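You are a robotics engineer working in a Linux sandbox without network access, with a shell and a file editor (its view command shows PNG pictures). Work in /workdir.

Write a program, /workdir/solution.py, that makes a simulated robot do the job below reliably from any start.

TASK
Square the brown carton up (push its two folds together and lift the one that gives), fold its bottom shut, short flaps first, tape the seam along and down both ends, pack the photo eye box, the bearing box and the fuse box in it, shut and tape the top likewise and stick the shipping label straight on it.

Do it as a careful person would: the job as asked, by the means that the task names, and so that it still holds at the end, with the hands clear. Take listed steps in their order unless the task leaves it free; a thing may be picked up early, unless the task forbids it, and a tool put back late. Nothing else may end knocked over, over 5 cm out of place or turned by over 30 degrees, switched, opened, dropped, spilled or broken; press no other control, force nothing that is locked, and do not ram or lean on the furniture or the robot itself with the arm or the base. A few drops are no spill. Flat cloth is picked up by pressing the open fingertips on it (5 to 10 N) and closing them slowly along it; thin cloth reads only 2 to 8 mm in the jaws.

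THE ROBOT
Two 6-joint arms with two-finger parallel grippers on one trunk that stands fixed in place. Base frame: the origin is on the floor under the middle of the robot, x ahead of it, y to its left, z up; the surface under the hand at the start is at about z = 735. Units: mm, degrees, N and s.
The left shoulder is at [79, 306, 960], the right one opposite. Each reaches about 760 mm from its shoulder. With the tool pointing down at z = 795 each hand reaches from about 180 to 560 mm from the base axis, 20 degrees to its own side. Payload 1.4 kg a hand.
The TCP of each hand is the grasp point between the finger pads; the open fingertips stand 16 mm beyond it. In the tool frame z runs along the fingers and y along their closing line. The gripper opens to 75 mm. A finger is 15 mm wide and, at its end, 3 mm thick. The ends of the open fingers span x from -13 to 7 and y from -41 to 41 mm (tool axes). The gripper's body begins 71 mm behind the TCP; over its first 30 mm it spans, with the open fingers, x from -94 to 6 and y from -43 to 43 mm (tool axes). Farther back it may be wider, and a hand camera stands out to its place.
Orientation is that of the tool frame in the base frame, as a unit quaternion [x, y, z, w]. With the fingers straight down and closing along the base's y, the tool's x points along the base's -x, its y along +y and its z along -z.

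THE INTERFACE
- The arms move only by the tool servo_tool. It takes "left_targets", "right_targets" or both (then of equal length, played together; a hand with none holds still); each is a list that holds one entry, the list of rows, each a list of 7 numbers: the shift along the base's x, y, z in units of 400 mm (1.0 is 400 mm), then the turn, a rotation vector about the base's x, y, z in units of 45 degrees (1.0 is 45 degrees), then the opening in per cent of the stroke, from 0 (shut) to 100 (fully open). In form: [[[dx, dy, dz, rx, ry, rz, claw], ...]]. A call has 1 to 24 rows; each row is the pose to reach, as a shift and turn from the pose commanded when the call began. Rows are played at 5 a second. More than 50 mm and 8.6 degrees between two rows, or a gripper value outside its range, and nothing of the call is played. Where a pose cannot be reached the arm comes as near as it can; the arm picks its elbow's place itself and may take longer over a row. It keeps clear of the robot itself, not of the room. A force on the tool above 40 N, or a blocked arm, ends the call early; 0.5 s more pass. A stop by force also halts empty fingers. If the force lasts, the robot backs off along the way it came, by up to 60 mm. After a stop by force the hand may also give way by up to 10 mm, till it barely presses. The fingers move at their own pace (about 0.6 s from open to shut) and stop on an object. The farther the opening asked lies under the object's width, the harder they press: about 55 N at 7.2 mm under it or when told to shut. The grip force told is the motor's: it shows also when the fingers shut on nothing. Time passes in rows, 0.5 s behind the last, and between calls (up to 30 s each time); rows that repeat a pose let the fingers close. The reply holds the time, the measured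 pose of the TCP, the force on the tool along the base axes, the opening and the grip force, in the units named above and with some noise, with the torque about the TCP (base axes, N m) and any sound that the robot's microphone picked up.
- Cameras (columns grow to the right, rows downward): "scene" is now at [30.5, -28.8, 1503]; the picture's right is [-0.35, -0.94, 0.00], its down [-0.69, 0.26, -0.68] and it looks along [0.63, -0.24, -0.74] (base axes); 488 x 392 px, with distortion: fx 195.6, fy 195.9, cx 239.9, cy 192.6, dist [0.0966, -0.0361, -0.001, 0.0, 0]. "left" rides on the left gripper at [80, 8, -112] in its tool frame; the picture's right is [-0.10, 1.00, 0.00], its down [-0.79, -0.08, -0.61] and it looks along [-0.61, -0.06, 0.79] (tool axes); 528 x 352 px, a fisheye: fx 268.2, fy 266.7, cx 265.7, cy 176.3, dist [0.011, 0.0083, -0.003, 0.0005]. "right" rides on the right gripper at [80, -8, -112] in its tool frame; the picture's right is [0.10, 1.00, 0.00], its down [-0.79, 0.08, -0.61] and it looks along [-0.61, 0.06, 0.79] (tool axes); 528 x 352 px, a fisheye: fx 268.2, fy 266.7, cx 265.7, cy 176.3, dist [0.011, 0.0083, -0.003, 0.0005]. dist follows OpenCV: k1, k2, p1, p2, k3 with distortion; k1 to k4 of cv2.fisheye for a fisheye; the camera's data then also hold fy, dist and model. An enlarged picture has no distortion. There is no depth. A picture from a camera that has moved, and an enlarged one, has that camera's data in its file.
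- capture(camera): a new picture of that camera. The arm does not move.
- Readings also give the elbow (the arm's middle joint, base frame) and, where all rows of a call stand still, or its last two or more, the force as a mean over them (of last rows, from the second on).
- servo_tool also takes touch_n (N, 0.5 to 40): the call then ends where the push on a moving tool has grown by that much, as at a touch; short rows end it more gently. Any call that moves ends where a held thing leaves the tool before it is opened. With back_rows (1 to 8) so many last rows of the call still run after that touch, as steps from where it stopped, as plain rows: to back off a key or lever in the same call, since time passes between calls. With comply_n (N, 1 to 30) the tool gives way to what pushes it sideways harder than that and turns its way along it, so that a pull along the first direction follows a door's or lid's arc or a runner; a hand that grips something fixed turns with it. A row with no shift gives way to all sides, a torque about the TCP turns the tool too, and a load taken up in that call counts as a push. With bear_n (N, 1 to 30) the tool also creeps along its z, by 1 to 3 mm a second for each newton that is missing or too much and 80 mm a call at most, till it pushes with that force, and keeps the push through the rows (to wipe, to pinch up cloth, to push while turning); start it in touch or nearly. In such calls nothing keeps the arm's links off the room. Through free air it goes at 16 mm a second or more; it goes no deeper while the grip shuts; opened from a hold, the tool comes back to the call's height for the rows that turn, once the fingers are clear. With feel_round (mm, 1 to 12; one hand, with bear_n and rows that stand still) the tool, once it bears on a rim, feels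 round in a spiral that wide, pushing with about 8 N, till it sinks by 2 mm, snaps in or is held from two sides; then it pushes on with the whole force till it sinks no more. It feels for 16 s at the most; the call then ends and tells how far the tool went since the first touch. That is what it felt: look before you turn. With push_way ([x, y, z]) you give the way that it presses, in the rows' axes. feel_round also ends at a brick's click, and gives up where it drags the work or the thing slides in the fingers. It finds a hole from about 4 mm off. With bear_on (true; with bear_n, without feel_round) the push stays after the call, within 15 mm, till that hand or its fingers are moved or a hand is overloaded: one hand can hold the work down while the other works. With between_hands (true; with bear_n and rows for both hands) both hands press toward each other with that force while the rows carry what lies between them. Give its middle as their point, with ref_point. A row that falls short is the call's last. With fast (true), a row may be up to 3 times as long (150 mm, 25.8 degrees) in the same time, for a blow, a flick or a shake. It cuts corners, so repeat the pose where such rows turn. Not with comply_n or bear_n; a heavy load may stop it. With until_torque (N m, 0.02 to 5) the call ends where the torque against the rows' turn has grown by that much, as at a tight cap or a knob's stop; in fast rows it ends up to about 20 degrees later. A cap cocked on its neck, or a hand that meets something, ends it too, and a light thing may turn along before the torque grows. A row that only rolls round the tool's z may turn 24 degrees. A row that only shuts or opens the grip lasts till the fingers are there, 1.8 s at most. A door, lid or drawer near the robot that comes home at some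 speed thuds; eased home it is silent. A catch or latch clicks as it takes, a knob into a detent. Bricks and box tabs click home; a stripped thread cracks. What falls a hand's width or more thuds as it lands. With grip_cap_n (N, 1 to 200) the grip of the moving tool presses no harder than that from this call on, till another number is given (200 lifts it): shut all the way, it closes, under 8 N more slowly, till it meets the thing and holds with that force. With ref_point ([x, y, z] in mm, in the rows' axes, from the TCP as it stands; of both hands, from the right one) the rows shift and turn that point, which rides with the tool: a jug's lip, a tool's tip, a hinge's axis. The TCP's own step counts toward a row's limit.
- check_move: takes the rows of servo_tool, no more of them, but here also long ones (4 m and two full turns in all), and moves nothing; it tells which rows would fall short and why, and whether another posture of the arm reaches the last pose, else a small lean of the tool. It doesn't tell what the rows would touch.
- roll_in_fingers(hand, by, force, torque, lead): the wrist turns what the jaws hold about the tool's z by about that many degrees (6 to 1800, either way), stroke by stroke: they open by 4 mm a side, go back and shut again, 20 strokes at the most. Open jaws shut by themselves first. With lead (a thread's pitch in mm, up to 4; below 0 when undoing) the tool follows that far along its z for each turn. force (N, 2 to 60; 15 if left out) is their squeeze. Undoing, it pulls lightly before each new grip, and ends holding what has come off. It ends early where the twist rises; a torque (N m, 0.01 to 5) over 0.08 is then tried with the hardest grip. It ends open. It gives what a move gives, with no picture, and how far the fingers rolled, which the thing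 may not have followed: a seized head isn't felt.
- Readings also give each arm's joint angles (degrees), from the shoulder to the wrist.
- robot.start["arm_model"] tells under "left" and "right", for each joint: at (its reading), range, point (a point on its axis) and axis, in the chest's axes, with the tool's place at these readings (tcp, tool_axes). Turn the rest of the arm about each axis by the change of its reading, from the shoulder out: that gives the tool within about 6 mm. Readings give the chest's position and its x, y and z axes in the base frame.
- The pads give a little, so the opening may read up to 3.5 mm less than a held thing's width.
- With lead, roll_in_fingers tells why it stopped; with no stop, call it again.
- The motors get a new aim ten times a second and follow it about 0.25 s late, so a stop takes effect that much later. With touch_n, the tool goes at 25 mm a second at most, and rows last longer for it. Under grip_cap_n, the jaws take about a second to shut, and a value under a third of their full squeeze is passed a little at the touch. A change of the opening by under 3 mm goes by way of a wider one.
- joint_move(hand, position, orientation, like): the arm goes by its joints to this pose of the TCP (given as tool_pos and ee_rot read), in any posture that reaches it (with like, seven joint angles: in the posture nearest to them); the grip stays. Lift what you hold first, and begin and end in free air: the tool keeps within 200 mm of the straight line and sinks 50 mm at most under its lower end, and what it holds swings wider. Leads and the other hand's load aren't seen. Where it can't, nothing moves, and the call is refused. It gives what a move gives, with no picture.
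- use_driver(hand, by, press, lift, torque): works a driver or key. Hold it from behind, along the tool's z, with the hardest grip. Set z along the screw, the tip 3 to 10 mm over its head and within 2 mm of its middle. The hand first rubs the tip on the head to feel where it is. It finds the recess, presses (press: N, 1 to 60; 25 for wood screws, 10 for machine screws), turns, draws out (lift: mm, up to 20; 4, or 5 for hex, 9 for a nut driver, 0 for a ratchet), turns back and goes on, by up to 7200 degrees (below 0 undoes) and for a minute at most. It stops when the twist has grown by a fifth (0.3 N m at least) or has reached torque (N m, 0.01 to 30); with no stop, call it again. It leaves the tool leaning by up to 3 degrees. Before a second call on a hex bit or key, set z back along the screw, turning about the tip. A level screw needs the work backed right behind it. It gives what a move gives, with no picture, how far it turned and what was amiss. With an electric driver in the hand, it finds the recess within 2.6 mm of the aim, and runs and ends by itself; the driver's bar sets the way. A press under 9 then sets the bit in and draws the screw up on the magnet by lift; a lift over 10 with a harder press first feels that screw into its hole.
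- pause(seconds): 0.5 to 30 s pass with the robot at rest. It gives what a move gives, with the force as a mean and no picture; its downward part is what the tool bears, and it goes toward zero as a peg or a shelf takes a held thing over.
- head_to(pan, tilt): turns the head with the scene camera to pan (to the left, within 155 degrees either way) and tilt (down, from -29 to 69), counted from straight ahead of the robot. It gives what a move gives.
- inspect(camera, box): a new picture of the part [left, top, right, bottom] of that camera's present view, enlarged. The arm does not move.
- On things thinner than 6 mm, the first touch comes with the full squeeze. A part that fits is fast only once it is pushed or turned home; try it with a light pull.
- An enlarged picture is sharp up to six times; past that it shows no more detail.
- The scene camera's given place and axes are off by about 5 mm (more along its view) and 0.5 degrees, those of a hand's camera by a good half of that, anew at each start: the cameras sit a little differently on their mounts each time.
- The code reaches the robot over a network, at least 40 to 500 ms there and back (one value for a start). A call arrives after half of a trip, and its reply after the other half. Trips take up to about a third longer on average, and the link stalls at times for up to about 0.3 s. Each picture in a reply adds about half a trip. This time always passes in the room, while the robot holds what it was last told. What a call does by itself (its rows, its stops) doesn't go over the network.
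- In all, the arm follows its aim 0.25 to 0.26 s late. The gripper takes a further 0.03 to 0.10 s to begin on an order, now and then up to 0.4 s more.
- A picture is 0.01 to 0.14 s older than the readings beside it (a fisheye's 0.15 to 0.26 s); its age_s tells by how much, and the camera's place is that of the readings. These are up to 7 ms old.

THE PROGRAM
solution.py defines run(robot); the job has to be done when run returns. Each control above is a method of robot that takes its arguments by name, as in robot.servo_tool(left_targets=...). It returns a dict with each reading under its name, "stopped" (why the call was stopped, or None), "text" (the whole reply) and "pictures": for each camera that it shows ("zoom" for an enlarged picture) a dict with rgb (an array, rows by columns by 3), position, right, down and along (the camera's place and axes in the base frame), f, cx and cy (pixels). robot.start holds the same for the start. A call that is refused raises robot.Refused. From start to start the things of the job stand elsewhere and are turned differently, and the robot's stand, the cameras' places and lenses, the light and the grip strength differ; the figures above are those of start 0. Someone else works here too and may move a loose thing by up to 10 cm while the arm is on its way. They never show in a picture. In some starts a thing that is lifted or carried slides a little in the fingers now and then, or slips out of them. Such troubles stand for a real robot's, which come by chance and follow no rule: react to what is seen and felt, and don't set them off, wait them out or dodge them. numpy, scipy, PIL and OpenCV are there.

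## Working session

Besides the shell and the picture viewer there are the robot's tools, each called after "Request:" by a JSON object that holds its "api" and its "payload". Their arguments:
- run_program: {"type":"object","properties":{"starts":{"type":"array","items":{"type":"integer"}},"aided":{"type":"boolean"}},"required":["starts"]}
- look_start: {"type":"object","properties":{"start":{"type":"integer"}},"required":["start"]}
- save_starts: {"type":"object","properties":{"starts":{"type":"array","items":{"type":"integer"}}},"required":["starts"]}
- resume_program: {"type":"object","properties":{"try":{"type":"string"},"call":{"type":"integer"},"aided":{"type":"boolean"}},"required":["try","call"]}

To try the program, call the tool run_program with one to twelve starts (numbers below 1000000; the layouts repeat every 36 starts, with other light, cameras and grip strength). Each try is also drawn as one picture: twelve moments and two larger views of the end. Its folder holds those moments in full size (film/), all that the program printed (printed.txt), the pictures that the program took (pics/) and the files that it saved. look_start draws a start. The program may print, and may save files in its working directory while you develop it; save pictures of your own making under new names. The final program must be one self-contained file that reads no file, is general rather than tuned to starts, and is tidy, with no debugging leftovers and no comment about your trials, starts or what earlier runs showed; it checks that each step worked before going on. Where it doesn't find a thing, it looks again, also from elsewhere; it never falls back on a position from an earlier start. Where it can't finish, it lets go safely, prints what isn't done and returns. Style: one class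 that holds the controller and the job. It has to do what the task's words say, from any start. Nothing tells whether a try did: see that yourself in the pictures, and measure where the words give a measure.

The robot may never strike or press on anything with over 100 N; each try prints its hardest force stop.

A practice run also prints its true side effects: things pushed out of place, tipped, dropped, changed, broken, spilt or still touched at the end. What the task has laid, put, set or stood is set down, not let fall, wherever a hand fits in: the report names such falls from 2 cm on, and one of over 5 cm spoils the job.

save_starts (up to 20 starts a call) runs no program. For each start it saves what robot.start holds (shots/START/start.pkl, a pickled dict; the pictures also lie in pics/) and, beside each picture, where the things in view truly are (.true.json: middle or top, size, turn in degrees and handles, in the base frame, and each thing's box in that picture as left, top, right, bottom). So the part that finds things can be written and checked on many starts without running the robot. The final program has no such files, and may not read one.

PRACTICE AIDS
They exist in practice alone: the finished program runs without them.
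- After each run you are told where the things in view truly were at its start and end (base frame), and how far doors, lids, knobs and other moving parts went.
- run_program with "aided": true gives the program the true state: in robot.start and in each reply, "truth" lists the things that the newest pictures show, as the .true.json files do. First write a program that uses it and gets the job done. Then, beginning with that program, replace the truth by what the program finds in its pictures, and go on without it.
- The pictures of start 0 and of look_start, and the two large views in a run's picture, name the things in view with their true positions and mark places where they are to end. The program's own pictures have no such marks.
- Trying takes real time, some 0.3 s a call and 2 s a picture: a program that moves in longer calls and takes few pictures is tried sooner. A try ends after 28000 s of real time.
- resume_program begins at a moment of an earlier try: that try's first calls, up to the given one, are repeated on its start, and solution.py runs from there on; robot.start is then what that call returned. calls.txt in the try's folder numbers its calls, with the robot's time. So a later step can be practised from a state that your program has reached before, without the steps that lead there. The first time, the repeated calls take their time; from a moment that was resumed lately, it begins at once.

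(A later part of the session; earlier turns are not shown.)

```bash
cd /workdir; ls; wc src/*.py; cat mk.sh; cat harness.py; sed -n 1,60p sim.py
```

```text
L.py
__pycache__
a1.py
a10.py
a2.py
a3.py
a4.py
a5.py
a6.py
a7.py
a8.py
a8b.py
a9.py
b1.py
c1.py
c2.py
c3.py
c4.py
c5.py
c6.py
c7.py
c8.py
cams.pkl
dev.py
dry.py
e1.py
e2.py
e3.py
e4.py
e46.py
ed.py
g1.py
g2.py
g3.py
hand.pkl
harness.py
kin.py
kin0.py
last.sh
layouts.pkl
lg.sh
lib0.py
lib1.py
lib2.py
lib2_.py
lib3.py
mk.sh
mk_old.sh
mont.py
p1.py
p2.py
p3.py
pics
runs
shots
sim.py
smoke.py
solution.py
src
src_039
src_040
src_042
src_045
src_046
start0
sum.py
t.py
t1.py
t2.py
t3.py
t4.py
t5.py
t6.py
tb.py
v
vis0.py
x0.py
x1.py
x_body.py
x_hold.py
x_twice.py
   158    815   5915 src/a_geo.py
   186   1227   9319 src/b_see.py
   155   1130   8251 src/c_shapes.py
   477   3902  25067 src/d_ways.py
   301   2060  18307 src/e_arms.py
   258   1647  15312 src/f_look.py
   500   3041  28200 src/g_job.py
   159    935   8767 src/h_pack.py
  2194  14757 119138 total
#!/bin/bash
# mk.sh [upto] [try call]  -> development build;  mk.sh final -> clean build
if [ "$1" = final ]; then cat src/*.py > solution.py; exit; fi
R=None; [ -n "$2" ] && R="('$2', $3)"
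(echo "import os; os.environ['OPENBLAS_NUM_THREADS']='1'"; cat src/*.py; echo "UPTO, RESUME = ${1:-99}, $R"; cat harness.py; [ -n "$X" ] && cat $X) > solution.py; python -m py_compile solution.py && echo built


# ======== development harness
import pickle, time, traceback
np.set_printoptions(precision=1, suppress=True, linewidth=200)
class Counting:
    def __init__(s, robot, n): s.robot = robot; s.n = n; s.start = robot.start; s.Refused = robot.Refused; s.truth = {}; s.now = []; s.t = 0
    def __getattr__(s, k):
        f = getattr(s.robot, k)
        def g(**a):
            s.n += 1
            try: r = f(**a)
            except s.Refused as e: LOG(f'REFUSED {k} {e}'); raise
            s.t = r.get('time_s', s.t)
            js = lambda: ' '.join(str([round(v) for v in r.get(h + '_joint angles', [])]) for h in SIDE)
            if r.get('stopped'): LOG(f'STOP {k} {r["stopped"][:90]} {js()}')
            if r.get('heard'): LOG(f'heard {r["heard"]}')
            if 'out of reach' in r.get('text', ''): LOG('REACH ' + r['text'][r['text'].index('out of reach') - 11:][:260].replace('\n', ' ') + js())
            if k in ('inspect', 'capture'): s.now = r.get('truth') or []; s.truth.update({t['name']: t for t in s.now})
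            return r
        return g
def LOG(t):
    with open('log.txt', 'a') as f: f.write(f'{C.n:4d} {C.t:4.0f} {time.process_time():4.0f} {t}\n')
def traced(name, after=None, before=None):
    f = getattr(Packer, name)
    def g(s, *a, **k):
        if before: LOG(f'{name} {before(s, *a, **k)}')
        r = f(s, *a, **k)
        if after:
            t = after(s, r, *a, **k)
            if t: LOG(f'{name}: {t}')
        return r
    setattr(Packer, name, g)
def angles():
    o = [''.join(w[0] for w in t['name'].split()[2:]).replace('bw', 'Bw') + f"={t['now']:.0f}" for t in C.now if 'now' in t]
    o += [f"{t['name'][:7]}{[round(v) for v in t['centre']]}y{t['yaw']:.0f}t{t['tilt']}" for t in C.now if t['name'] in ('brown carton', 'shipping label', *BOXES)]
    return ' '.join(sorted(o))
TRUE = {'carton': 'brown carton', 'label': 'shipping label', 'tape gun': 'red tape gun', 'leaflet': 'carton leaflet'}
def versus(s, n):
    t = C.truth.get(TRUE.get(n, n)); return f"{n} {s.places.get(n)} true {t and (t['centre'], t['yaw'], t['tilt'])}"
traced('survey', lambda s, r: f'edges {s.near} {s.left}\n' + '\n'.join('      ' + versus(s, n) for n in s.places))
traced('fit_arm', lambda s, r, h: f'{h} {len(s.sightings[h])} {s.errors[h]}')
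traced('measure', lambda s, r, *a: f"{r} {s.places['carton']} {angles()}")
_match = Packer.match
def match(*a):
    r = _match(*a); LOG(f'match_carton {r[0]} {r[1]:.2f}'); return r
Packer.match = staticmethod(match)
for _n in ('tape_cover', 'label_on_top', 'seen_inside'): traced(_n, lambda s, r, *a: f'{r}')
traced('push_box', lambda s, r, n: f'{n} {s.places[n]}')
traced('measure_corner', lambda s, r: f"{s.corner:.1f} {s.places['carton']} {angles()}")
traced('refind', lambda s, r, n: versus(s, n) + ' ON SIDE' * (s.boxes.get(n) != BOXES.get(n)))
traced('confirm', lambda s, r, h, n: f'{2 * six_of(inverse(on_table(*s.places[n])) @ r @ on_table(*s.places[n]))[[0, 1, 5]]}')
traced('follow', lambda s, r, ways, *a, **k: ' | '.join(f"{h[0]} {origin(w.poses[-1]).round()} e{(origin(s.tip(h)) - origin(w.poses[-1])).round()} F{w.forces[-1].round()} w{s.opening(h):.0f}" for h, w in ways.items()))
for _n in ('slide', 'haul'): traced(_n, before=lambda s, g, *a: f"{s.places['carton']} -> {g}")
traced('drag', before=lambda s, h, n, p, w, g: f"{h} {n} {s.places[n]} -> {g}")
traced('squeeze', before=lambda s, m, g, *a, **k: f"half {m[1]:.0f} {s.places['carton']} -> {g}")
traced('shift_box', lambda s, r, n, d: f'{n} {s.places[n]}')
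def rolled(s, r, tape, hold):
    F = inverse(on_table(*s.places['carton'])); p = s.loads['right'].point; now = carry(F @ s.tip('right'), p[None])[0]; aim_ = carry(F @ tape.poses[-1], p[None])[0]
    s.zoom((*s.places['carton'][:2], 880), 560)
    return f"roller {aim_.round()} e{(now - aim_).round()} turn {six_of(F @ s.tip('right') @ inverse(tape.poses[-1]) @ inverse(F))[3:].round()} {angles()}"
traced('roll', rolled)
traced('trim', lambda s, r, h, w, *a: f'{origin(r)} left {s.miss(h, w)}')
_choose = Packer.choose_gun_grip
def choose(s):
    r = _choose(s); s.grip_ = r[0]; LOG(f'gun grip {origin(r[0])} tilt {bearing(-r[0][2, 2], r[0][0, 2]):.0f} cost {r[2]:.1f}'); return r
Packer.choose_gun_grip = choose
traced('gun_slide', lambda s, r, b: f'{r}')
_set_down = Packer.set_down
def set_down(s, hand, name, phases, place=None):
    follow, n = s.follow, [0]
    def spy(ways, *a, **k):
        follow(ways, *a, **k)
        if a == (10, 2) and (origin(s.tip(hand)) - origin(phases[0].poses[-1]))[2] >= 11 and not n[0]:
            n[0] = 1; s.zoom(origin(s.tip(hand)) + 60 * Z, 450); s.hand_view(hand)
            LOG(f'HIGH {name} q {s.read_joints(hand)} lag {s.command[hand][:6] - s.read_joints(hand)} local {six_of(inverse(on_table(*s.places["carton"])) @ s.tip(hand) @ inverse(DOWN))} {angles()}')
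    s.follow = spy
    try: return _set_down(s, hand, name, phases, place)
    finally: del s.follow
Packer.set_down = set_down
traced('break_open', lambda s, r, p: f"{r} span {length(origin(s.tip('left')) - origin(s.tip('right'))):.1f}")
traced('let_go', before=lambda s: traceback.format_exc(limit=-1).strip().split('\n')[-1])
_plan = Packer.plan
def plan(s, hand, action, start=None, goal=None, load=EMPTY, blocks=()):
    c = s.rate(hand, action, s.places['carton'] if start is None else start, goal, load, blocks=blocks)
    if c.min() > 8: LOG(f'plan {hand} cost {c.min():.1f} option {c.argmin()}')
    return _plan(s, hand, action, start, goal, load, blocks)
Packer.plan = plan
def run(robot):
    global C
    C = Counting(robot, RESUME[1] if RESUME else 0); first = 0
    if RESUME:
        job = Packer.__new__(Packer); first, state = pickle.load(open(f'/workdir/runs/{RESUME[0]}/state_{RESUME[1]}.pkl', 'rb')); job.__dict__.update({'gun_home': None, **state}, robot=C, loads=dict.fromkeys(SIDE, EMPTY), returns={}, adrift=set()); job.boxes = {n: Box(*state.get('boxes', BOXES)[n]) for n in BOXES}; first -= 10 <= first < 15 and RESUME[0] < '043'
    else: job = Packer(C)
    todo = job.steps()
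    def wrapped(k, name, step):
        def g():
            state = {a: v for a, v in job.__dict__.items() if a not in ('robot', 'steps', 'loads', 'returns')}
            state['sight'] = None; state['boxes'] = {n: tuple(b) for n, b in job.boxes.items()}
            if state['scene']: state['scene'] = {a: v for a, v in state['scene'].items() if a not in ('rgb', 'chroma', 'tints')}
            state['reading'] = {a: v for a, v in state['reading'].items() if a != 'pictures'}
            pickle.dump((k, state), open(f'state_{C.n}.pkl', 'wb')); LOG(f'==== {k} {name}'); step()
        return g
    job.steps = lambda: [(n, wrapped(k, n, f)) for k, (n, f) in enumerate(todo)][first:UPTO]
    try: job.run()
    except Exception: LOG(traceback.format_exc()); print(traceback.format_exc()[-600:])
    try:
        job.zoom((*job.places['carton'][:2], 800), 450); C.capture(camera='scene')
        LOG('final ' + angles() + str([(t['centre'], t['yaw']) for t in C.now if t['name'] in ('red tape gun', 'label feeder')]))
        if C.now: job.stand_back(PARKED); C.head_to(pan=150., tilt=0.)
    except Exception: pass
    LOG('end')
"""Offline planning test: perfect perception, kinematic arms."""
from dev import *
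LAY=pickle.load(open('/workdir/layouts.pkl','rb'))
FIX={6:dict(edges=(324,400)),10:dict(edges=(224,420)),9:{'tape gun':(450,-520,0)},28:{'tape gun':(440,-536,10)},24:{'tape gun':(520,-500,12)},35:{'tape gun':(500,-620,12)},
     4:{'tape gun':(625,-616,25)},1:{'leaflet':(652,-434,1)}}
class Fake:
    class Refused(Exception): pass
    def __init__(s,n): s.start=pickle.load(open(f'/workdir/shots/{n}/start.pkl','rb'))
    def pause(s,**k): return s.start
class Sim(Packer):
    def __init__(s,n,verbose):
        super().__init__(Fake(n)); s.n=n; s.rows=0; s.log=[]; s.verbose=verbose; s.bent=False; s.worst=0
        for h in SIDE: s.errors[h][[3,6]]=3,12
    def say(s,t): s.log.append(t)
    def survey(s):
        P=dict(LAY[s.n],**FIX.get(s.n,{})); s.near,s.left=P.pop('edges'); s.places={k:np.array(v,float) for k,v in P.items()}
    def calibrate(s): s.say('views %d %d'%tuple(len(np.unique(s.view_points(h),axis=0)) for h in SIDE))
    def refind(s,name): pass
    def confirm(s,hand,name): s.expect=22 if name=='tape gun' else BOXES[name].wide; return np.eye(4)
    def fit_arm(s,h): pass
    def hand_view(s,h): pass
    def gun_slide(s,b): return 0
    def measure(s,*shapes):
        s.stand_back()
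        if shapes: s.shape=shapes[0]
        return 0
    def tape_cover(s): return 1
    labelled=0
    def label_on_top(s):
        s.labelled+=1; return np.array([0,30,0.]) if s.labelled>1 else None
    def push_box(s,n): a=s.places[n]; super().push_box(n); s.say('PUSH %s %s'%(n[:5],(s.places[n]-a).round()))
    def squeeze(s,m,g,sh,friction=0):
        super().squeeze(m,g,sh,friction)
        if friction: s.say('shove%d %s'%(m[1],s.places['carton'].round()))
    def measure_corner(s):
        s.stand_back()
        if s.bent: s.corner=90; s.shape=lying_shape(90)
    def break_open(s,p): s.bent=True; return True
    def drag(s,h,n,p,w,g): s.expect=w; super().drag(h,n,p,w,g); s.say('%s %s'%('drag' if n=='carton' else 'TOW!',s.places[n].round()))
    def slide(s,g): super().slide(g); s.say('slide %s'%s.places['carton'].round())
    def shift_box(s,n,d): k=len(s.log); super().shift_box(n,d); s.log[k:]=[x for x in s.log[k:] if 'PUSH' in x]; s.say('BOX %s %s'%(n[:5],s.places[n].round()))
    def tip_over(s,*a): super().tip_over(*a); s.say('tip %s'%s.places['carton'].round())
    def opening(s,h): return s.expect
    def tip(s,h): return s.last[h]
    last={}
    def follow(s,ways,*a,**k):
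        for h,w in ways.items(): s.last[h]=w.poses[-1]
        super().follow(ways,*a,**k)
    def roll(s,t,h):
        super().roll(t,h)
        return ['rip']
    def drive(s,routes,step=36,hold=0,patience=2):
        for h,r in routes.items(): s.command[h]=r[-1]
        s.rows+=max(map(len,routes.values()))+hold+3
    def travel(s,goals):
        if not s.verbose>1: return s.drive({h:g[None] for h,g in goals.items()})
        super().travel(goals)
    def plan(s,hand,action,start=None,goal=None,load=EMPTY,blocks=()):
        c=s.rate(hand,action,s.places['carton'] if start is None else start,goal,load,blocks=blocks)
        if sys._getframe(1).f_code.co_name=='lay_label' and 'peel' not in sys._getframe(1).f_locals: return super().plan(hand,action,start,goal,load,blocks)
```

```bash
cd /workdir; cat src/g_job.py
```

```text
    # ------------------------------------------------------------ handling

    def retry(self, work, *arguments, tries=3):
        """Does a piece of work; if it fails, the hands let go and it begins again."""
        before = self.doubt
        try:
            for left in range(tries, 0, -1):
                try:
                    return work(*arguments)
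                except (RuntimeError, self.robot.Refused):
                    self.doubt = 3.
                    self.let_go()
                    if left == 1:
                        raise
        finally:
            self.doubt = before

    def let_go(self):
        """Puts back what the hands hold, and takes them clear. A hand that can't move yet is tried again after the other."""
        carton, low = self.blocks(['carton']), [*SIDE]
        for hand in low * 2:
            if self.opening(hand) < 1.5:
                self.loads[hand] = EMPTY
            tip = self.tip(hand)
            over = [corners[7, 2] + 45 - tip[2, 3] for corners in carton if gap(origin(tip), corners) < 10]
            width = 0 if self.loads[hand].weight else min(75, self.opening(hand) + 12)
            if hand in low:
                with suppress(RuntimeError, self.robot.Refused):
                    self.follow({hand: way(shift(z=np.array([0, max(60 * (tip[2, 3] < 1000), *over, 0)])) @ tip, width)})
                    low.remove(hand)
        for hand in sorted(SIDE, key=lambda hand: self.loads[hand].weight):
            with suppress(RuntimeError, self.robot.Refused):
                if self.loads[hand].weight:
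                    self.put_back(hand)
                self.stand_back(hands=[hand])
        self.cap = FIRM

    def grasp(self, hand, name, phases, grip):
        """Picks up a box or the gun. Its home is kept till it is set down."""
        box = self.boxes.get(name)
        width = box.wide if box else HANDLE
        self.approach({hand: phases})
        offset = self.confirm(hand, name)
        _, down, shut, lift = (moved(offset, whole) for whole in phases)
        self.follow({hand: down})
        offset = self.trim(hand, part(down, [-1]), 1, 4) if 5 < length(self.miss(hand, down)) < 14 else shift()
        if length(self.miss(hand, down)) > 9:
            raise RuntimeError(f'the hand did not get round the {name}')
        self.cap = GENTLE if box else FIRM
        self.follow({hand: moved(offset, shut)}, hold=5)
        if abs(self.opening(hand) - width) > 6:
            if box and abs(self.opening(hand) - box.high) < 4:
                self.boxes[name] = on_its_side(box)
            raise RuntimeError(f'the {name} is not in the fingers')
        place = self.places.pop(name)
        homeward = on_table(*self.homes.setdefault(name, place)) @ inverse(on_table(*place))
        back = homeward @ np.concatenate([lift.poses[::-1], shut.poses]) @ inverse(grip)
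        if not box:
            grip = grip @ nudge(six_of(inverse(shut.poses[-1]) @ self.tip(hand)) * (1, 0, 1, 0, 1, 0))
            self.seated = self.hand_view(hand)
        self.loads[hand] = box_load(box, grip) if box else gun_load(grip)
        self.returns[hand] = name, back, grip, down.widths[0]
        self.follow({hand: lift})
        if abs(self.opening(hand) - width) > 6:
            raise RuntimeError(f'the {name} slipped')

    def put_back(self, hand):
        """Sets down what the hand holds at that thing's home."""
        name, back, grip, width = self.returns[hand]
        if name not in BOXES:
            self.approach({hand: [way(back[0] @ grip)]})
            grip = self.gun_seat()[0]
        self.set_down(hand, name, leaving(back @ grip, width), self.homes[name])

    def set_down(self, hand, name, phases, place=None):
        """Sets down what the hand holds; place is where that then lies on the table. A box that catches is tried to each side."""
        width, meant = self.opening(hand), phases
        self.approach({hand: [part(phases[0], slice(-2))]})
        offset = self.trim(hand, part(phases[0], [-3]), X + Y, 3)
        for aside in (0, 8, -8):
            phases = [moved(shift(*aside * meant[0].poses[-1, :2, 0]) @ offset, whole) for whole in meant]
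            self.follow({hand: part(phases[0], slice(-3 if aside else -2, None))}, 10, 2)
            miss = origin(self.tip(hand)) - origin(meant[0].poses[-1])
            if miss[2] < 11 or name not in BOXES:
                break
        if abs(self.opening(hand) - width) > 6:
            raise RuntimeError(f'the {name} slipped')
        if miss[2] > 42 or length(miss[:2]) > 30:
            raise RuntimeError(f'the {name} does not go down')
        self.loads[hand] = EMPTY
        del self.homes[name]
        if place is not None:
            self.places[name] = place
        self.phase({hand: phases}, 1, hold=3)
        self.phase({hand: phases}, 2, 22, 0)
        self.cap = FIRM

    def clutter(self, name, frames):
        """The cost of a thing's lying at these frames, for what is near it and the table's edges."""
        balls, radius = floor_balls(bounds(self.shape_of(name)) * (1, 1.5 if name in BOXES else 1, 1))
        edge = np.minimum(frames[..., 0, 3] - self.near, self.left - frames[..., 1, 3]).min(-1) - 45
        return self.hindrance(carry(frames, balls), radius, np.inf) + dread(edge, 8)

    def shift_box(self, name, drawback):
        """Carries a box to the spot on the table with the least drawback; if no hand gets round it, it is only pushed free."""
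        self.stand_back()
        for other in {name} | set(BOXES) & set(self.places):
            self.refind(other)
        box, options = self.boxes[name], []
        grips = box_grips(box)
        with self.reaching_for(name) as start:
            picks = [self.effort([(hand, picking(box, grip))], start) for hand, grip in grips]
            for k in np.argsort(picks)[:4]:
                hand, grip = grips[k]

                def cost(spots):
                    return (self.effort([(hand, putting(box, grip))], spots) + self.clutter(name, on_table(*spots.T)[:, None])
                            + drawback(spots) + length(spots[:, :2] - HANDY) / 100)
                if picks[k] < 12:
                    spot, total = search(cost, (self.near + 110, 100, start[2]), (90, 130, 120), 120)
                    options.append((total + picks[k], k, spot, self.plan(hand, picking(box, grip), start),
                                    self.plan(hand, putting(box, grip), spot)))
        if not options:
            return self.push_box(name)
        _, k, spot, pick, put = options[self.choose([option[0] for option in options])]
        hand, grip = grips[k]
        self.grasp(hand, name, pick, grip)
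        self.set_down(hand, name, put, spot)

    def push_box(self, name):
        """Pushes a box to where a hand gets round it."""
        box, options = self.boxes[name], []
        with self.reaching_for(name) as start:
            for direction in range(0, 360, 90):
                spots = start + np.outer(range(30, 151, 20), (cos(start[2] + direction), sin(start[2] + direction), 0))
                picks = [self.effort([(hand, picking(box, grip))], spots) for hand, grip in box_grips(box)]
                gains = (np.min(picks, 0).clip(0, 30) + length(spots - start) / 40 + length(spots[:, :2] - HANDY) / 40
                         + self.clutter(name, between(start, spots, (.4, .7, 1))))
                for hand in SIDE:
                    costs = gains + self.effort([(hand, pushing(box, direction))], start, spots)
                    options.append((costs.min(), hand, direction, spots[costs.argmin()]))
            _, hand, direction, spot = options[self.choose([option[0] for option in options])]
            phases = self.plan(hand, pushing(box, direction), start, spot)
        self.approach({hand: [urged(phases[0], 1)]}, 12)
        self.places[name] = spot

    def facing(self, yaw):
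        """The carton's place, with that one of its two like directions that is nearer to yaw."""
        x, y, now = self.places['carton']
        self.places['carton'] = np.array([x, y, yaw + wrap(now - yaw, 180)])
        return self.places['carton']

    def slide(self, goal):
        """Slides the folded carton toward a place, with a fingertip of each hand on it."""
        start, hull = self.places['carton'], bounds(self.shape)
        points = block(np.linspace(hull[0, 0] + 28, hull[7, 0] - 28, 5), np.linspace(hull[0, 1] + 28, hull[7, 1] - 28, 4), [0])
        actions, choices = [sliding(x, y) for x, y, _ in points], []
        apart = length(points[:, None] - points)
        lopsided = length((points[:, None] + points)[..., :2] / 2 - hull.mean(0)[:2])
        for share in np.array((1, .6, .3)) * min(1, 40 / (abs(goal[2] - start[2]) + .1)):
            stop = start + share * (goal - start)
            left, right = (np.array([self.rate(hand, action, start, stop).min() for action in actions]) for hand in SIDE)
            leftward = (lambda ys: ys[:, None] - ys)(carry(between(start, stop, [.5])[0], points)[:, 1])
            costs = left[:, None] + right + dread(apart - 60, 40) + dread(leftward - 110, 20) + lopsided / 12 + 12 * (1 - share)
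            choices.append((costs.min(), share, stop, np.unravel_index(costs.argmin(), costs.shape)))
        _, _, stop, chosen = min(choices)
        self.approach({hand: [urged(*self.plan(hand, actions[k], start, stop), 2.3)] for hand, k in zip(SIDE, chosen)}, 14)
        self.places['carton'] = stop

    def drag(self, hand, name, phases, width, goal):
        """Pinches a part of a thing that is so wide, and takes the thing along to goal."""
        plans = {hand: phases}
        self.approach(plans)
        self.cap = GENTLE
        self.phase(plans, 1, hold=5)
        if self.opening(hand) < 1 or abs(self.opening(hand) - width) > 6:
            raise RuntimeError(f'the {name} is not in the fingers')
        self.follow({hand: urged(phases[2], 1.5)}, 12, 2)
        self.places[name] = goal
        self.phase(plans, 3, hold=3)
        self.cap = FIRM
        self.phase(plans, 4, 25, 0)

    def haul(self, goal, by_flap):
        """Takes the standing carton toward a place: between both hands, or by a long flap if that is allowed and easier."""
        start, action = self.places['carton'], dragging(self.middle)
        stops = np.vstack([goal, *(start + share * (goal - start) + block((0, -30), (0, -45, 45), [0]) for share in (.75, .5, .3))])
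        motions = [shoving(int(-start[2] // 90) + k, self.middle) for k in (0, 1)]
        costs = [self.effort(self.both(tipping, *motion), start, stops) + dread(48 - abs(stops[:, 2] - start[2]), 4) for motion in motions]
        costs += [self.effort([(hand, action)], start, stops) + 4 for hand in SIDE if by_flap]
        costs += self.crowding(bounds(self.shape), start, stops) + 16 * labour(goal - stops) / labour(goal - start)
        means, k = divmod(self.choose(costs.ravel()), len(stops))
        if means < len(motions):
            self.squeeze(motions[means], stops[k], self.shape, friction=1)
        else:
            hand = [*SIDE][means - len(motions)]
            self.drag(hand, 'carton', self.plan(hand, action, start, stops[k]), BOARD, stops[k])

    def tow_gun(self, drawback):
        """Draws the tape gun to the spot with the least drawback, and looks where it has got to."""
        action = towing()
        with self.reaching_for('tape gun') as start:
            def cost(spots):
                return (self.effort([('right', action)], start, spots) + drawback(spots)
                        + self.clutter('tape gun', between(start, spots, (.5, 1))))
            spot = search(cost, start, (60, 60, 14))[0]
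            phases = self.plan('right', action, start, spot)
        self.approach({'right': [part(phases[0], [0])]})
        self.confirm('right', 'tape gun')
        self.gun_home = start if self.gun_home is None else self.gun_home
        self.drag('right', 'tape gun', phases, HANDLE, spot)
        self.stand_back(PARKED, ['right'])
        self.refind('tape gun')

    def squeeze(self, motion, goal, shape, friction=0):
        """Both hands squeeze the carton, carry out a motion that leaves it at goal in this shape, and let go."""
        plans = {hand: self.plan(hand, action, self.places['carton'], goal) for hand, action in self.both(tipping, *motion)}
        self.approach(plans)
        self.phase(plans, 1, 8, 2)
        if self.span() < 2 * motion[1] - 25:
            raise RuntimeError('the carton is not between the hands')
        self.follow({hand: urged(phases[2], friction) for hand, phases in plans.items()}, 15)
        self.places['carton'], self.shape = goal, shape
        self.phase(plans, 3, 12, 0)

    def passages(self, goals, boxes):
        """The first stops of the carton's two ways to these places, straight and by the near edge, and the ways' costs."""
        start, hull = self.places['carton'], bounds(self.shape)
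        corners = np.where((goals[:, :1] > start[0]) == (1, 0, 0), start, goals)
        roundabout = self.crowding(hull, start, corners, boxes) + self.crowding(hull, corners, goals, boxes)
        return np.array([goals, corners]), np.array([self.crowding(hull, start, goals, boxes), roundabout])

    def bring(self, works, yaw, wishes=lambda places, boxes: 0, by_flap=True):
        """Moves the carton, and boxes that are in the way, till works cost little; it is to point about at yaw."""
        def cost(places, boxes=3):
            return (self.effort(works, places, boxes=boxes) + wishes(places, boxes) + self.passages(places, boxes)[1].min(0)
                    + dread(50 - abs(places[:, 2] - yaw), 3))
        seeds = block(range(320, 501, 45), range(-240, 61, 60), (yaw - 13, yaw + 5))
        goal = np.array([*self.places['carton'][:2], yaw])
        for content in range(2, 12):
            start = self.places['carton']
            goal, least = search(cost, np.vstack([goal, start, seeds]), np.array((40, 45, 13)), 60, 5)
            if cost(start[None])[0] < least + content:
                goal = start
            total, blame = cost(goal[None], np.inf)[0], {}
            for name in set(BOXES) & set(self.places):
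                place = self.places.pop(name)
                blame[name], self.places[name] = total - cost(goal[None], np.inf)[0], place
            stops, costs = self.passages(goal[None], 3)
            stop = stops[costs.argmin(), 0]
            if max([0, *blame.values()]) > 4 + content:
                with suppress(RuntimeError, self.robot.Refused):
                    self.retry(self.shift_box, max(blame, key=blame.get), self.intrusion(works, stop, goal), tries=2)
            elif goal is start:
                return
            elif self.corner < 10:
                self.slide(stop)
            else:
                self.haul(stop, by_flap)
            self.measure()

    def intrusion(self, works, stop, goal):
        """The drawback of a box at any spots, for the carton's way by stop to goal and for the hands at their works there."""
        floor, radius = floor_balls(bounds(self.shape))
        frames = between([self.places['carton'], stop], [stop, goal], (.5, .75, 1))
        balls = [(middle, radius) for middle in carry(frames, floor).reshape(-1, 3)]
        for hand, action, *load in works:
            whole = chain(action[self.rate(hand, action, goal, None, *load, boxes=0).argmin()][1])
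            for middles in hand_balls(on_table(*goal) @ whole.poses, whole.widths, np.vstack([FINGER_BALLS, HAND_BALLS])):
                balls += zip(middles, np.r_[FINGER_BALLS[:, 3], HAND_BALLS[:, 3]])
        low = np.array([(*middle[:2], radius) for middle, radius in balls if middle[2] - radius < TABLE + 60])
        return lambda spots: dread((length(spots[:, None, :2] - low[:, :2]) - low[:, 2]).min(1) - 55, 20)

    def tip_over(self, motion, earlier, later, next_works):
        """Gives the carton a quarter turn, from one shape into another and to where the next works cost little."""
        if self.measure(earlier, later):
            return
        start, works, hull = self.places['carton'], self.both(tipping, *motion), bounds(earlier + later)
        goal = search(lambda places: self.effort(works, start, places) + self.effort(next_works, places, boxes=3)
                      + self.crowding(hull, start, places), start, (35, 45, 8))[0]
        self.squeeze(motion, goal, later)
        if self.measure(later, earlier):
            raise RuntimeError('the carton did not turn over')

    # ------------------------------------------------------------ the steps

    def both(self, action, *arguments):
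        return [(hand, action(hand, *arguments)) for hand in SIDE]

    def span(self):
        return length(origin(self.tip('left')) - origin(self.tip('right')))

    def clear_table(self):
        """Takes the boxes to the left, where the standing carton will not shut them in."""
        for name in [*BOXES] * 2:
            if name not in self.places or self.places[name][1] < 0:
                self.shift_box(name, lambda spots: dread(spots[:, 1] - 20, 35))

    def square_up(self):
        """Opens the carton and holds it beyond square, for so long that it springs back to square."""
        for height in (8.5, 10, 7, 9.3, 7.8, 11, 8.5):
            self.measure_corner()
            if 88.5 < self.corner < 98:
                return
            if self.corner < 10:
                self.shape = lying_shape(FLAT)
                self.bring(self.both(squaring, 'right', FLAT) + self.both(tipping, *STAND_UP), -90,
                           lambda places, boxes: self.hindrance(carry(on_table(*places.T), SWEEP)[:, None], 8, boxes))
            pusher = 'right' if self.corner < 90 else 'left'
            corner = min(self.corner, 180 - self.corner)
            plans = {hand: self.plan(hand, action) for hand, action in self.both(squaring, pusher, corner, height)}
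            self.approach(plans)
            if corner > 10:
                self.follow({hand: chain(phases[2:5]) for hand, phases in plans.items()}, 20, 0)
            elif not self.break_open(plans):
                continue
            self.shape = lying_shape(80)
            self.phase(plans, 5, 12, 2)
            self.phase(plans, 6, 25, 0)
            self.phase({pusher: plans[pusher]}, 7, 10)
            self.reading = self.robot.pause(seconds=WALL_HOLD if pusher == 'right' else .5)
            self.phase({pusher: plans[pusher]}, 8, 18, 0)
        raise RuntimeError('the carton does not stay square')

    def break_open(self, plans):
        """Pushes the folds of the folded carton together and lifts one. If it does not give, the hands leave it."""
        self.phase(plans, 1, 4, 3)
        for hand in SIDE:
            if abs(self.tip(hand)[2, 3] - TABLE) < 6:
                self.touches[hand].append(self.bent_joints(hand))
                self.fit_arm(hand)
        self.follow({'left': plans['left'][2], 'right': part(plans['right'][0], [-1])}, 6)
        rise = self.trim('right', plans['right'][2], Z, .9)
        self.follow({'left': part(plans['left'][3], [0]), 'right': moved(rise, part(plans['right'][3], [0]))}, 10, 2)
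        flat = self.span()
        if flat > CARTON_LENGTH + CARTON_WIDTH - 12:
            self.follow({'left': plans['left'][3], 'right': moved(rise, plans['right'][3])}, 10, 2)
            self.phase(plans, 4, 6, 3)
            if 8 < flat - self.span() < 40:
                return True
            self.follow({hand: part(chain(phases[:5]), [14, 12, 10, 8, 6]) for hand, phases in plans.items()}, 15)
        self.follow({hand: part(chain(phases[:5]), [4, 3, 1, 0]) for hand, phases in plans.items()}, 15)
        return False

    def stand_up(self):
        self.tip_over(STAND_UP, lying_shape(self.corner), standing(UPSIDE_DOWN), self.both(creasing, UPSIDE_DOWN))

    def lay_on_end(self):
        self.facing(0)
        self.tip_over(LAY_ON_END, standing(UPSIDE_DOWN, SHUT, SHUT), ON_END, self.both(tipping, *SET_UPRIGHT))

    def set_upright(self):
        self.tip_over(SET_UPRIGHT, ON_END, standing(UPRIGHT), [])
        self.middle = UPRIGHT

    def fold_short_flaps(self):
        """The hands take turns: one creases its flap while the other holds the carton."""
        self.facing(-90)
        states = [*itertools.product((0, SPRUNG, 90), repeat=2)] if self.doubt else [OPEN]
        rests = states[self.measure(*(standing(self.middle, state) for state in states))]
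        works = [(hand, creasing(hand, self.middle, rest)) for hand, rest in zip(SIDE, rests)]
        self.bring(works, -90)
        plans = {hand: self.plan(hand, action) for hand, action in works}
        self.approach(plans)
        for hand, hold in ('left', plans['right'][1]), ('right', plans['left'][3]):
            self.phase({'right': plans['right']}, 1 if hand == 'left' else 2)
            self.follow({hand: plans[hand][3], OTHER[hand]: against(hold, plans[hand][3])}, 15)
            if length(self.miss(hand, plans[hand][3])) > 22:
                raise RuntimeError('a short flap does not fold')
        self.reading = self.robot.pause(seconds=FLAP_HOLD)
        self.phase(plans, 4, 20, 0)
        if self.measure(standing(self.middle, SHUT), standing(self.middle)):
            raise RuntimeError('the short flaps stay up')

    def choose_gun_grip(self):
        """The hand's pose on the gun, the phases of taking it, and their cost."""
        action = arming()
        with self.reaching_for('tape gun') as place:
            costs = self.rate('right', action, place)
        best = self.choose(costs)
        return gun_grip(*GUN_GRIPS[best][1][:2]), [moved(on_table(*place), whole) for whole in action[best][1]], costs.min()

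    def fetch_gun(self):
        """Looks for the tape gun, and draws it nearer if the hand cannot take it well where it lies."""
        self.stand_back(PARKED, ['right'])
        self.refind('tape gun')
        for content in (6, 12, 20):
            start = self.places['tape gun']
            if self.choose_gun_grip()[2] < content:
                return
            self.tow_gun(lambda spots: self.effort([('right', arming())], spots) * 2 + labour(spots - start) / 2)
        raise RuntimeError('the tape gun is out of reach')

    def return_gun(self):
        for _ in range(4):
            if self.gun_home is None:
                return
            self.stand_back(PARKED, ['right'])
            self.refind('tape gun')
            if labour(self.places['tape gun'] - self.gun_home) < .5:
                return
            self.tow_gun(lambda spots: 25 * labour(spots - self.gun_home))
        raise RuntimeError('the tape gun is not back in its place')

    def tape_shut(self):
        """Folds the long flaps, holds them with the left hand and tapes them with the right."""
        self.facing(0)
        states = [*itertools.product((0, SPRUNG), repeat=2), SHUT] if self.doubt else [OPEN]
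        rests = states[self.measure(*(standing(self.middle, SHUT, state) for state in states))]
        self.fetch_gun()
        grip, low = self.choose_gun_grip()[0], 40 if self.doubt else 42
        seam, side = holding(self.middle)
        folds = [(hand, folding(hand, self.middle, rest)) for hand, rest in zip(SIDE, rests)]
        works = folds + [('left', seam), ('left', side), ('right', taping(self.middle, grip, low), gun_load(grip))]
        works += self.both(tipping, *LAY_ON_END) * (self.middle == UPSIDE_DOWN)
        self.bring(works, 10, by_flap=not any(rests))
        seam, side = self.plan('left', side if rests == SHUT else seam), self.plan('left', side)
        if rests == SHUT:
            self.approach({'left': seam}, 15)
        else:
            self.fold_long_flaps({hand: self.plan(hand, action) for hand, action in folds}, seam[0])
        whole = self.roll_tape(self.start_tape(self.take_gun(low), seam[0]), seam, side)
        self.stand_back(hands=['left'])
        self.put_back('right')
        self.measure()
        if not whole or self.tape_cover() < .8:
            raise RuntimeError('the seam is not taped in one piece')

    def fold_long_flaps(self, plans, hold):
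        """Both hands fold a flap; then the left one goes on to hold both down."""
        self.approach(plans)
        self.phase(plans, 1, 9, 2)
        if max(length(self.miss(hand, plans[hand][1]) * (1, 1, 1.7)) for hand in SIDE) > 28:
            raise RuntimeError('the long flaps do not shut')
        self.shape = standing(self.middle, SHUT, SHUT)
        self.reading = self.robot.pause(seconds=8.)
        self.follow({'left': chain([plans['left'][2], hold])}, 15, 2)
        if abs(self.miss('left', hold)[2] - 3) > 8:
            raise RuntimeError('the long flaps do not lie flat')
        self.phase({'right': plans['right']}, 2, 22, 0)

    def take_gun(self, low):
        """Takes the gun behind the carton and gives the phases of taping; if it slides far in the fingers, it is taken anew."""
        for _ in range(3):
            grip, pick, _ = self.choose_gun_grip()
            self.grasp('right', 'tape gun', pick, grip)
            self.approach({'right': self.plan('right', taping(self.middle, grip, low), load=self.loads['right'])})
            grip, seen = self.gun_seat()
            action = taping(self.middle, grip, low)
            if seen and self.effort([('right', action, self.loads['right'])], self.places['carton']) < 40:
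                return self.plan('right', action, load=self.loads['right'])
            self.put_back('right')
            self.stand_back(PARKED, ['right'])
            self.refind('tape gun')
        raise RuntimeError('the tape gun slides in the fingers')

    def start_tape(self, tape, hold):
        """Rolls the tape up the far wall; where it is not heard to run, a little to the side. Gives the phases for that line."""
        across = direct(on_table(*self.places['carton']), Y)
        for aside, harder in (0, 1), (-17, 1.2), (0, 1.5), (17, 1.2):
            line = behind, far_wall, *_ = [moved(shift(*aside * across), whole) for whole in tape]
            offset = self.trim('right', part(behind, [-1]), 1, 6)
            if self.roll(moved(offset, far_wall._replace(forces=harder * far_wall.forces)), hold)[-1:] == ['rip']:
                return line
            if length(self.miss('right', far_wall)) > 25:
                self.roll(part(behind, [-1, 0]), hold)
                raise RuntimeError('the roller does not meet the wall')
            self.roll(part(far_wall, [-1])._replace(forces=0 * Z[None]), hold)
        raise RuntimeError('the tape does not stick')

    def roll_tape(self, tape, seam, side):
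        """Runs the gun on and cuts the tape; the left hand gives way once that holds the flaps. Tells if it ran in one piece."""
        behind, _, far_edge, first_part, second_part, near_edge, near_wall, cut, away = tape
        heard = self.roll(far_edge, seam[0])
        if self.miss('right', far_edge) @ (X - Z) > 9:
            first_part = moved(self.trim('right', part(far_edge, [-1]), 1, 8), first_part)
        heard += self.roll(first_part, seam[0])
        if heard[-1:] != ['rip'] or length(self.miss('right', first_part)) > 28:
            self.roll(part(behind, [0]), seam[0])
            raise RuntimeError('the tape does not run')
        self.follow({'left': chain([seam[1], side[0]])}, 15)
        heard += self.roll(second_part, side[0])
        on_wall = self.roll(near_edge, side[0])
        whole = 'snap' not in heard + on_wall
        on_wall += self.roll(near_wall, side[0])
        whole = whole and 'rip' in on_wall and (self.doubt or 'snap' not in on_wall)
        for k in range(len(cut.poses)):
            if on_wall[-1:] != ['snap']:
                on_wall += self.roll(part(cut, [k]), side[0])
        self.follow({'right': away, 'left': side[1]}, 20)
        return whole

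    def roll(self, tape, hold):
        """The gun follows a way while the left hand holds the carton against it. Gives the sounds of the tape."""
        if length(self.miss('left', hold)) > 32:
            raise RuntimeError('the left hand has slipped off the carton')
        self.heard = ''
        self.follow({'right': tape, 'left': against(hold, tape)}, 11)
        return re.findall('rip|snap', self.heard)
```

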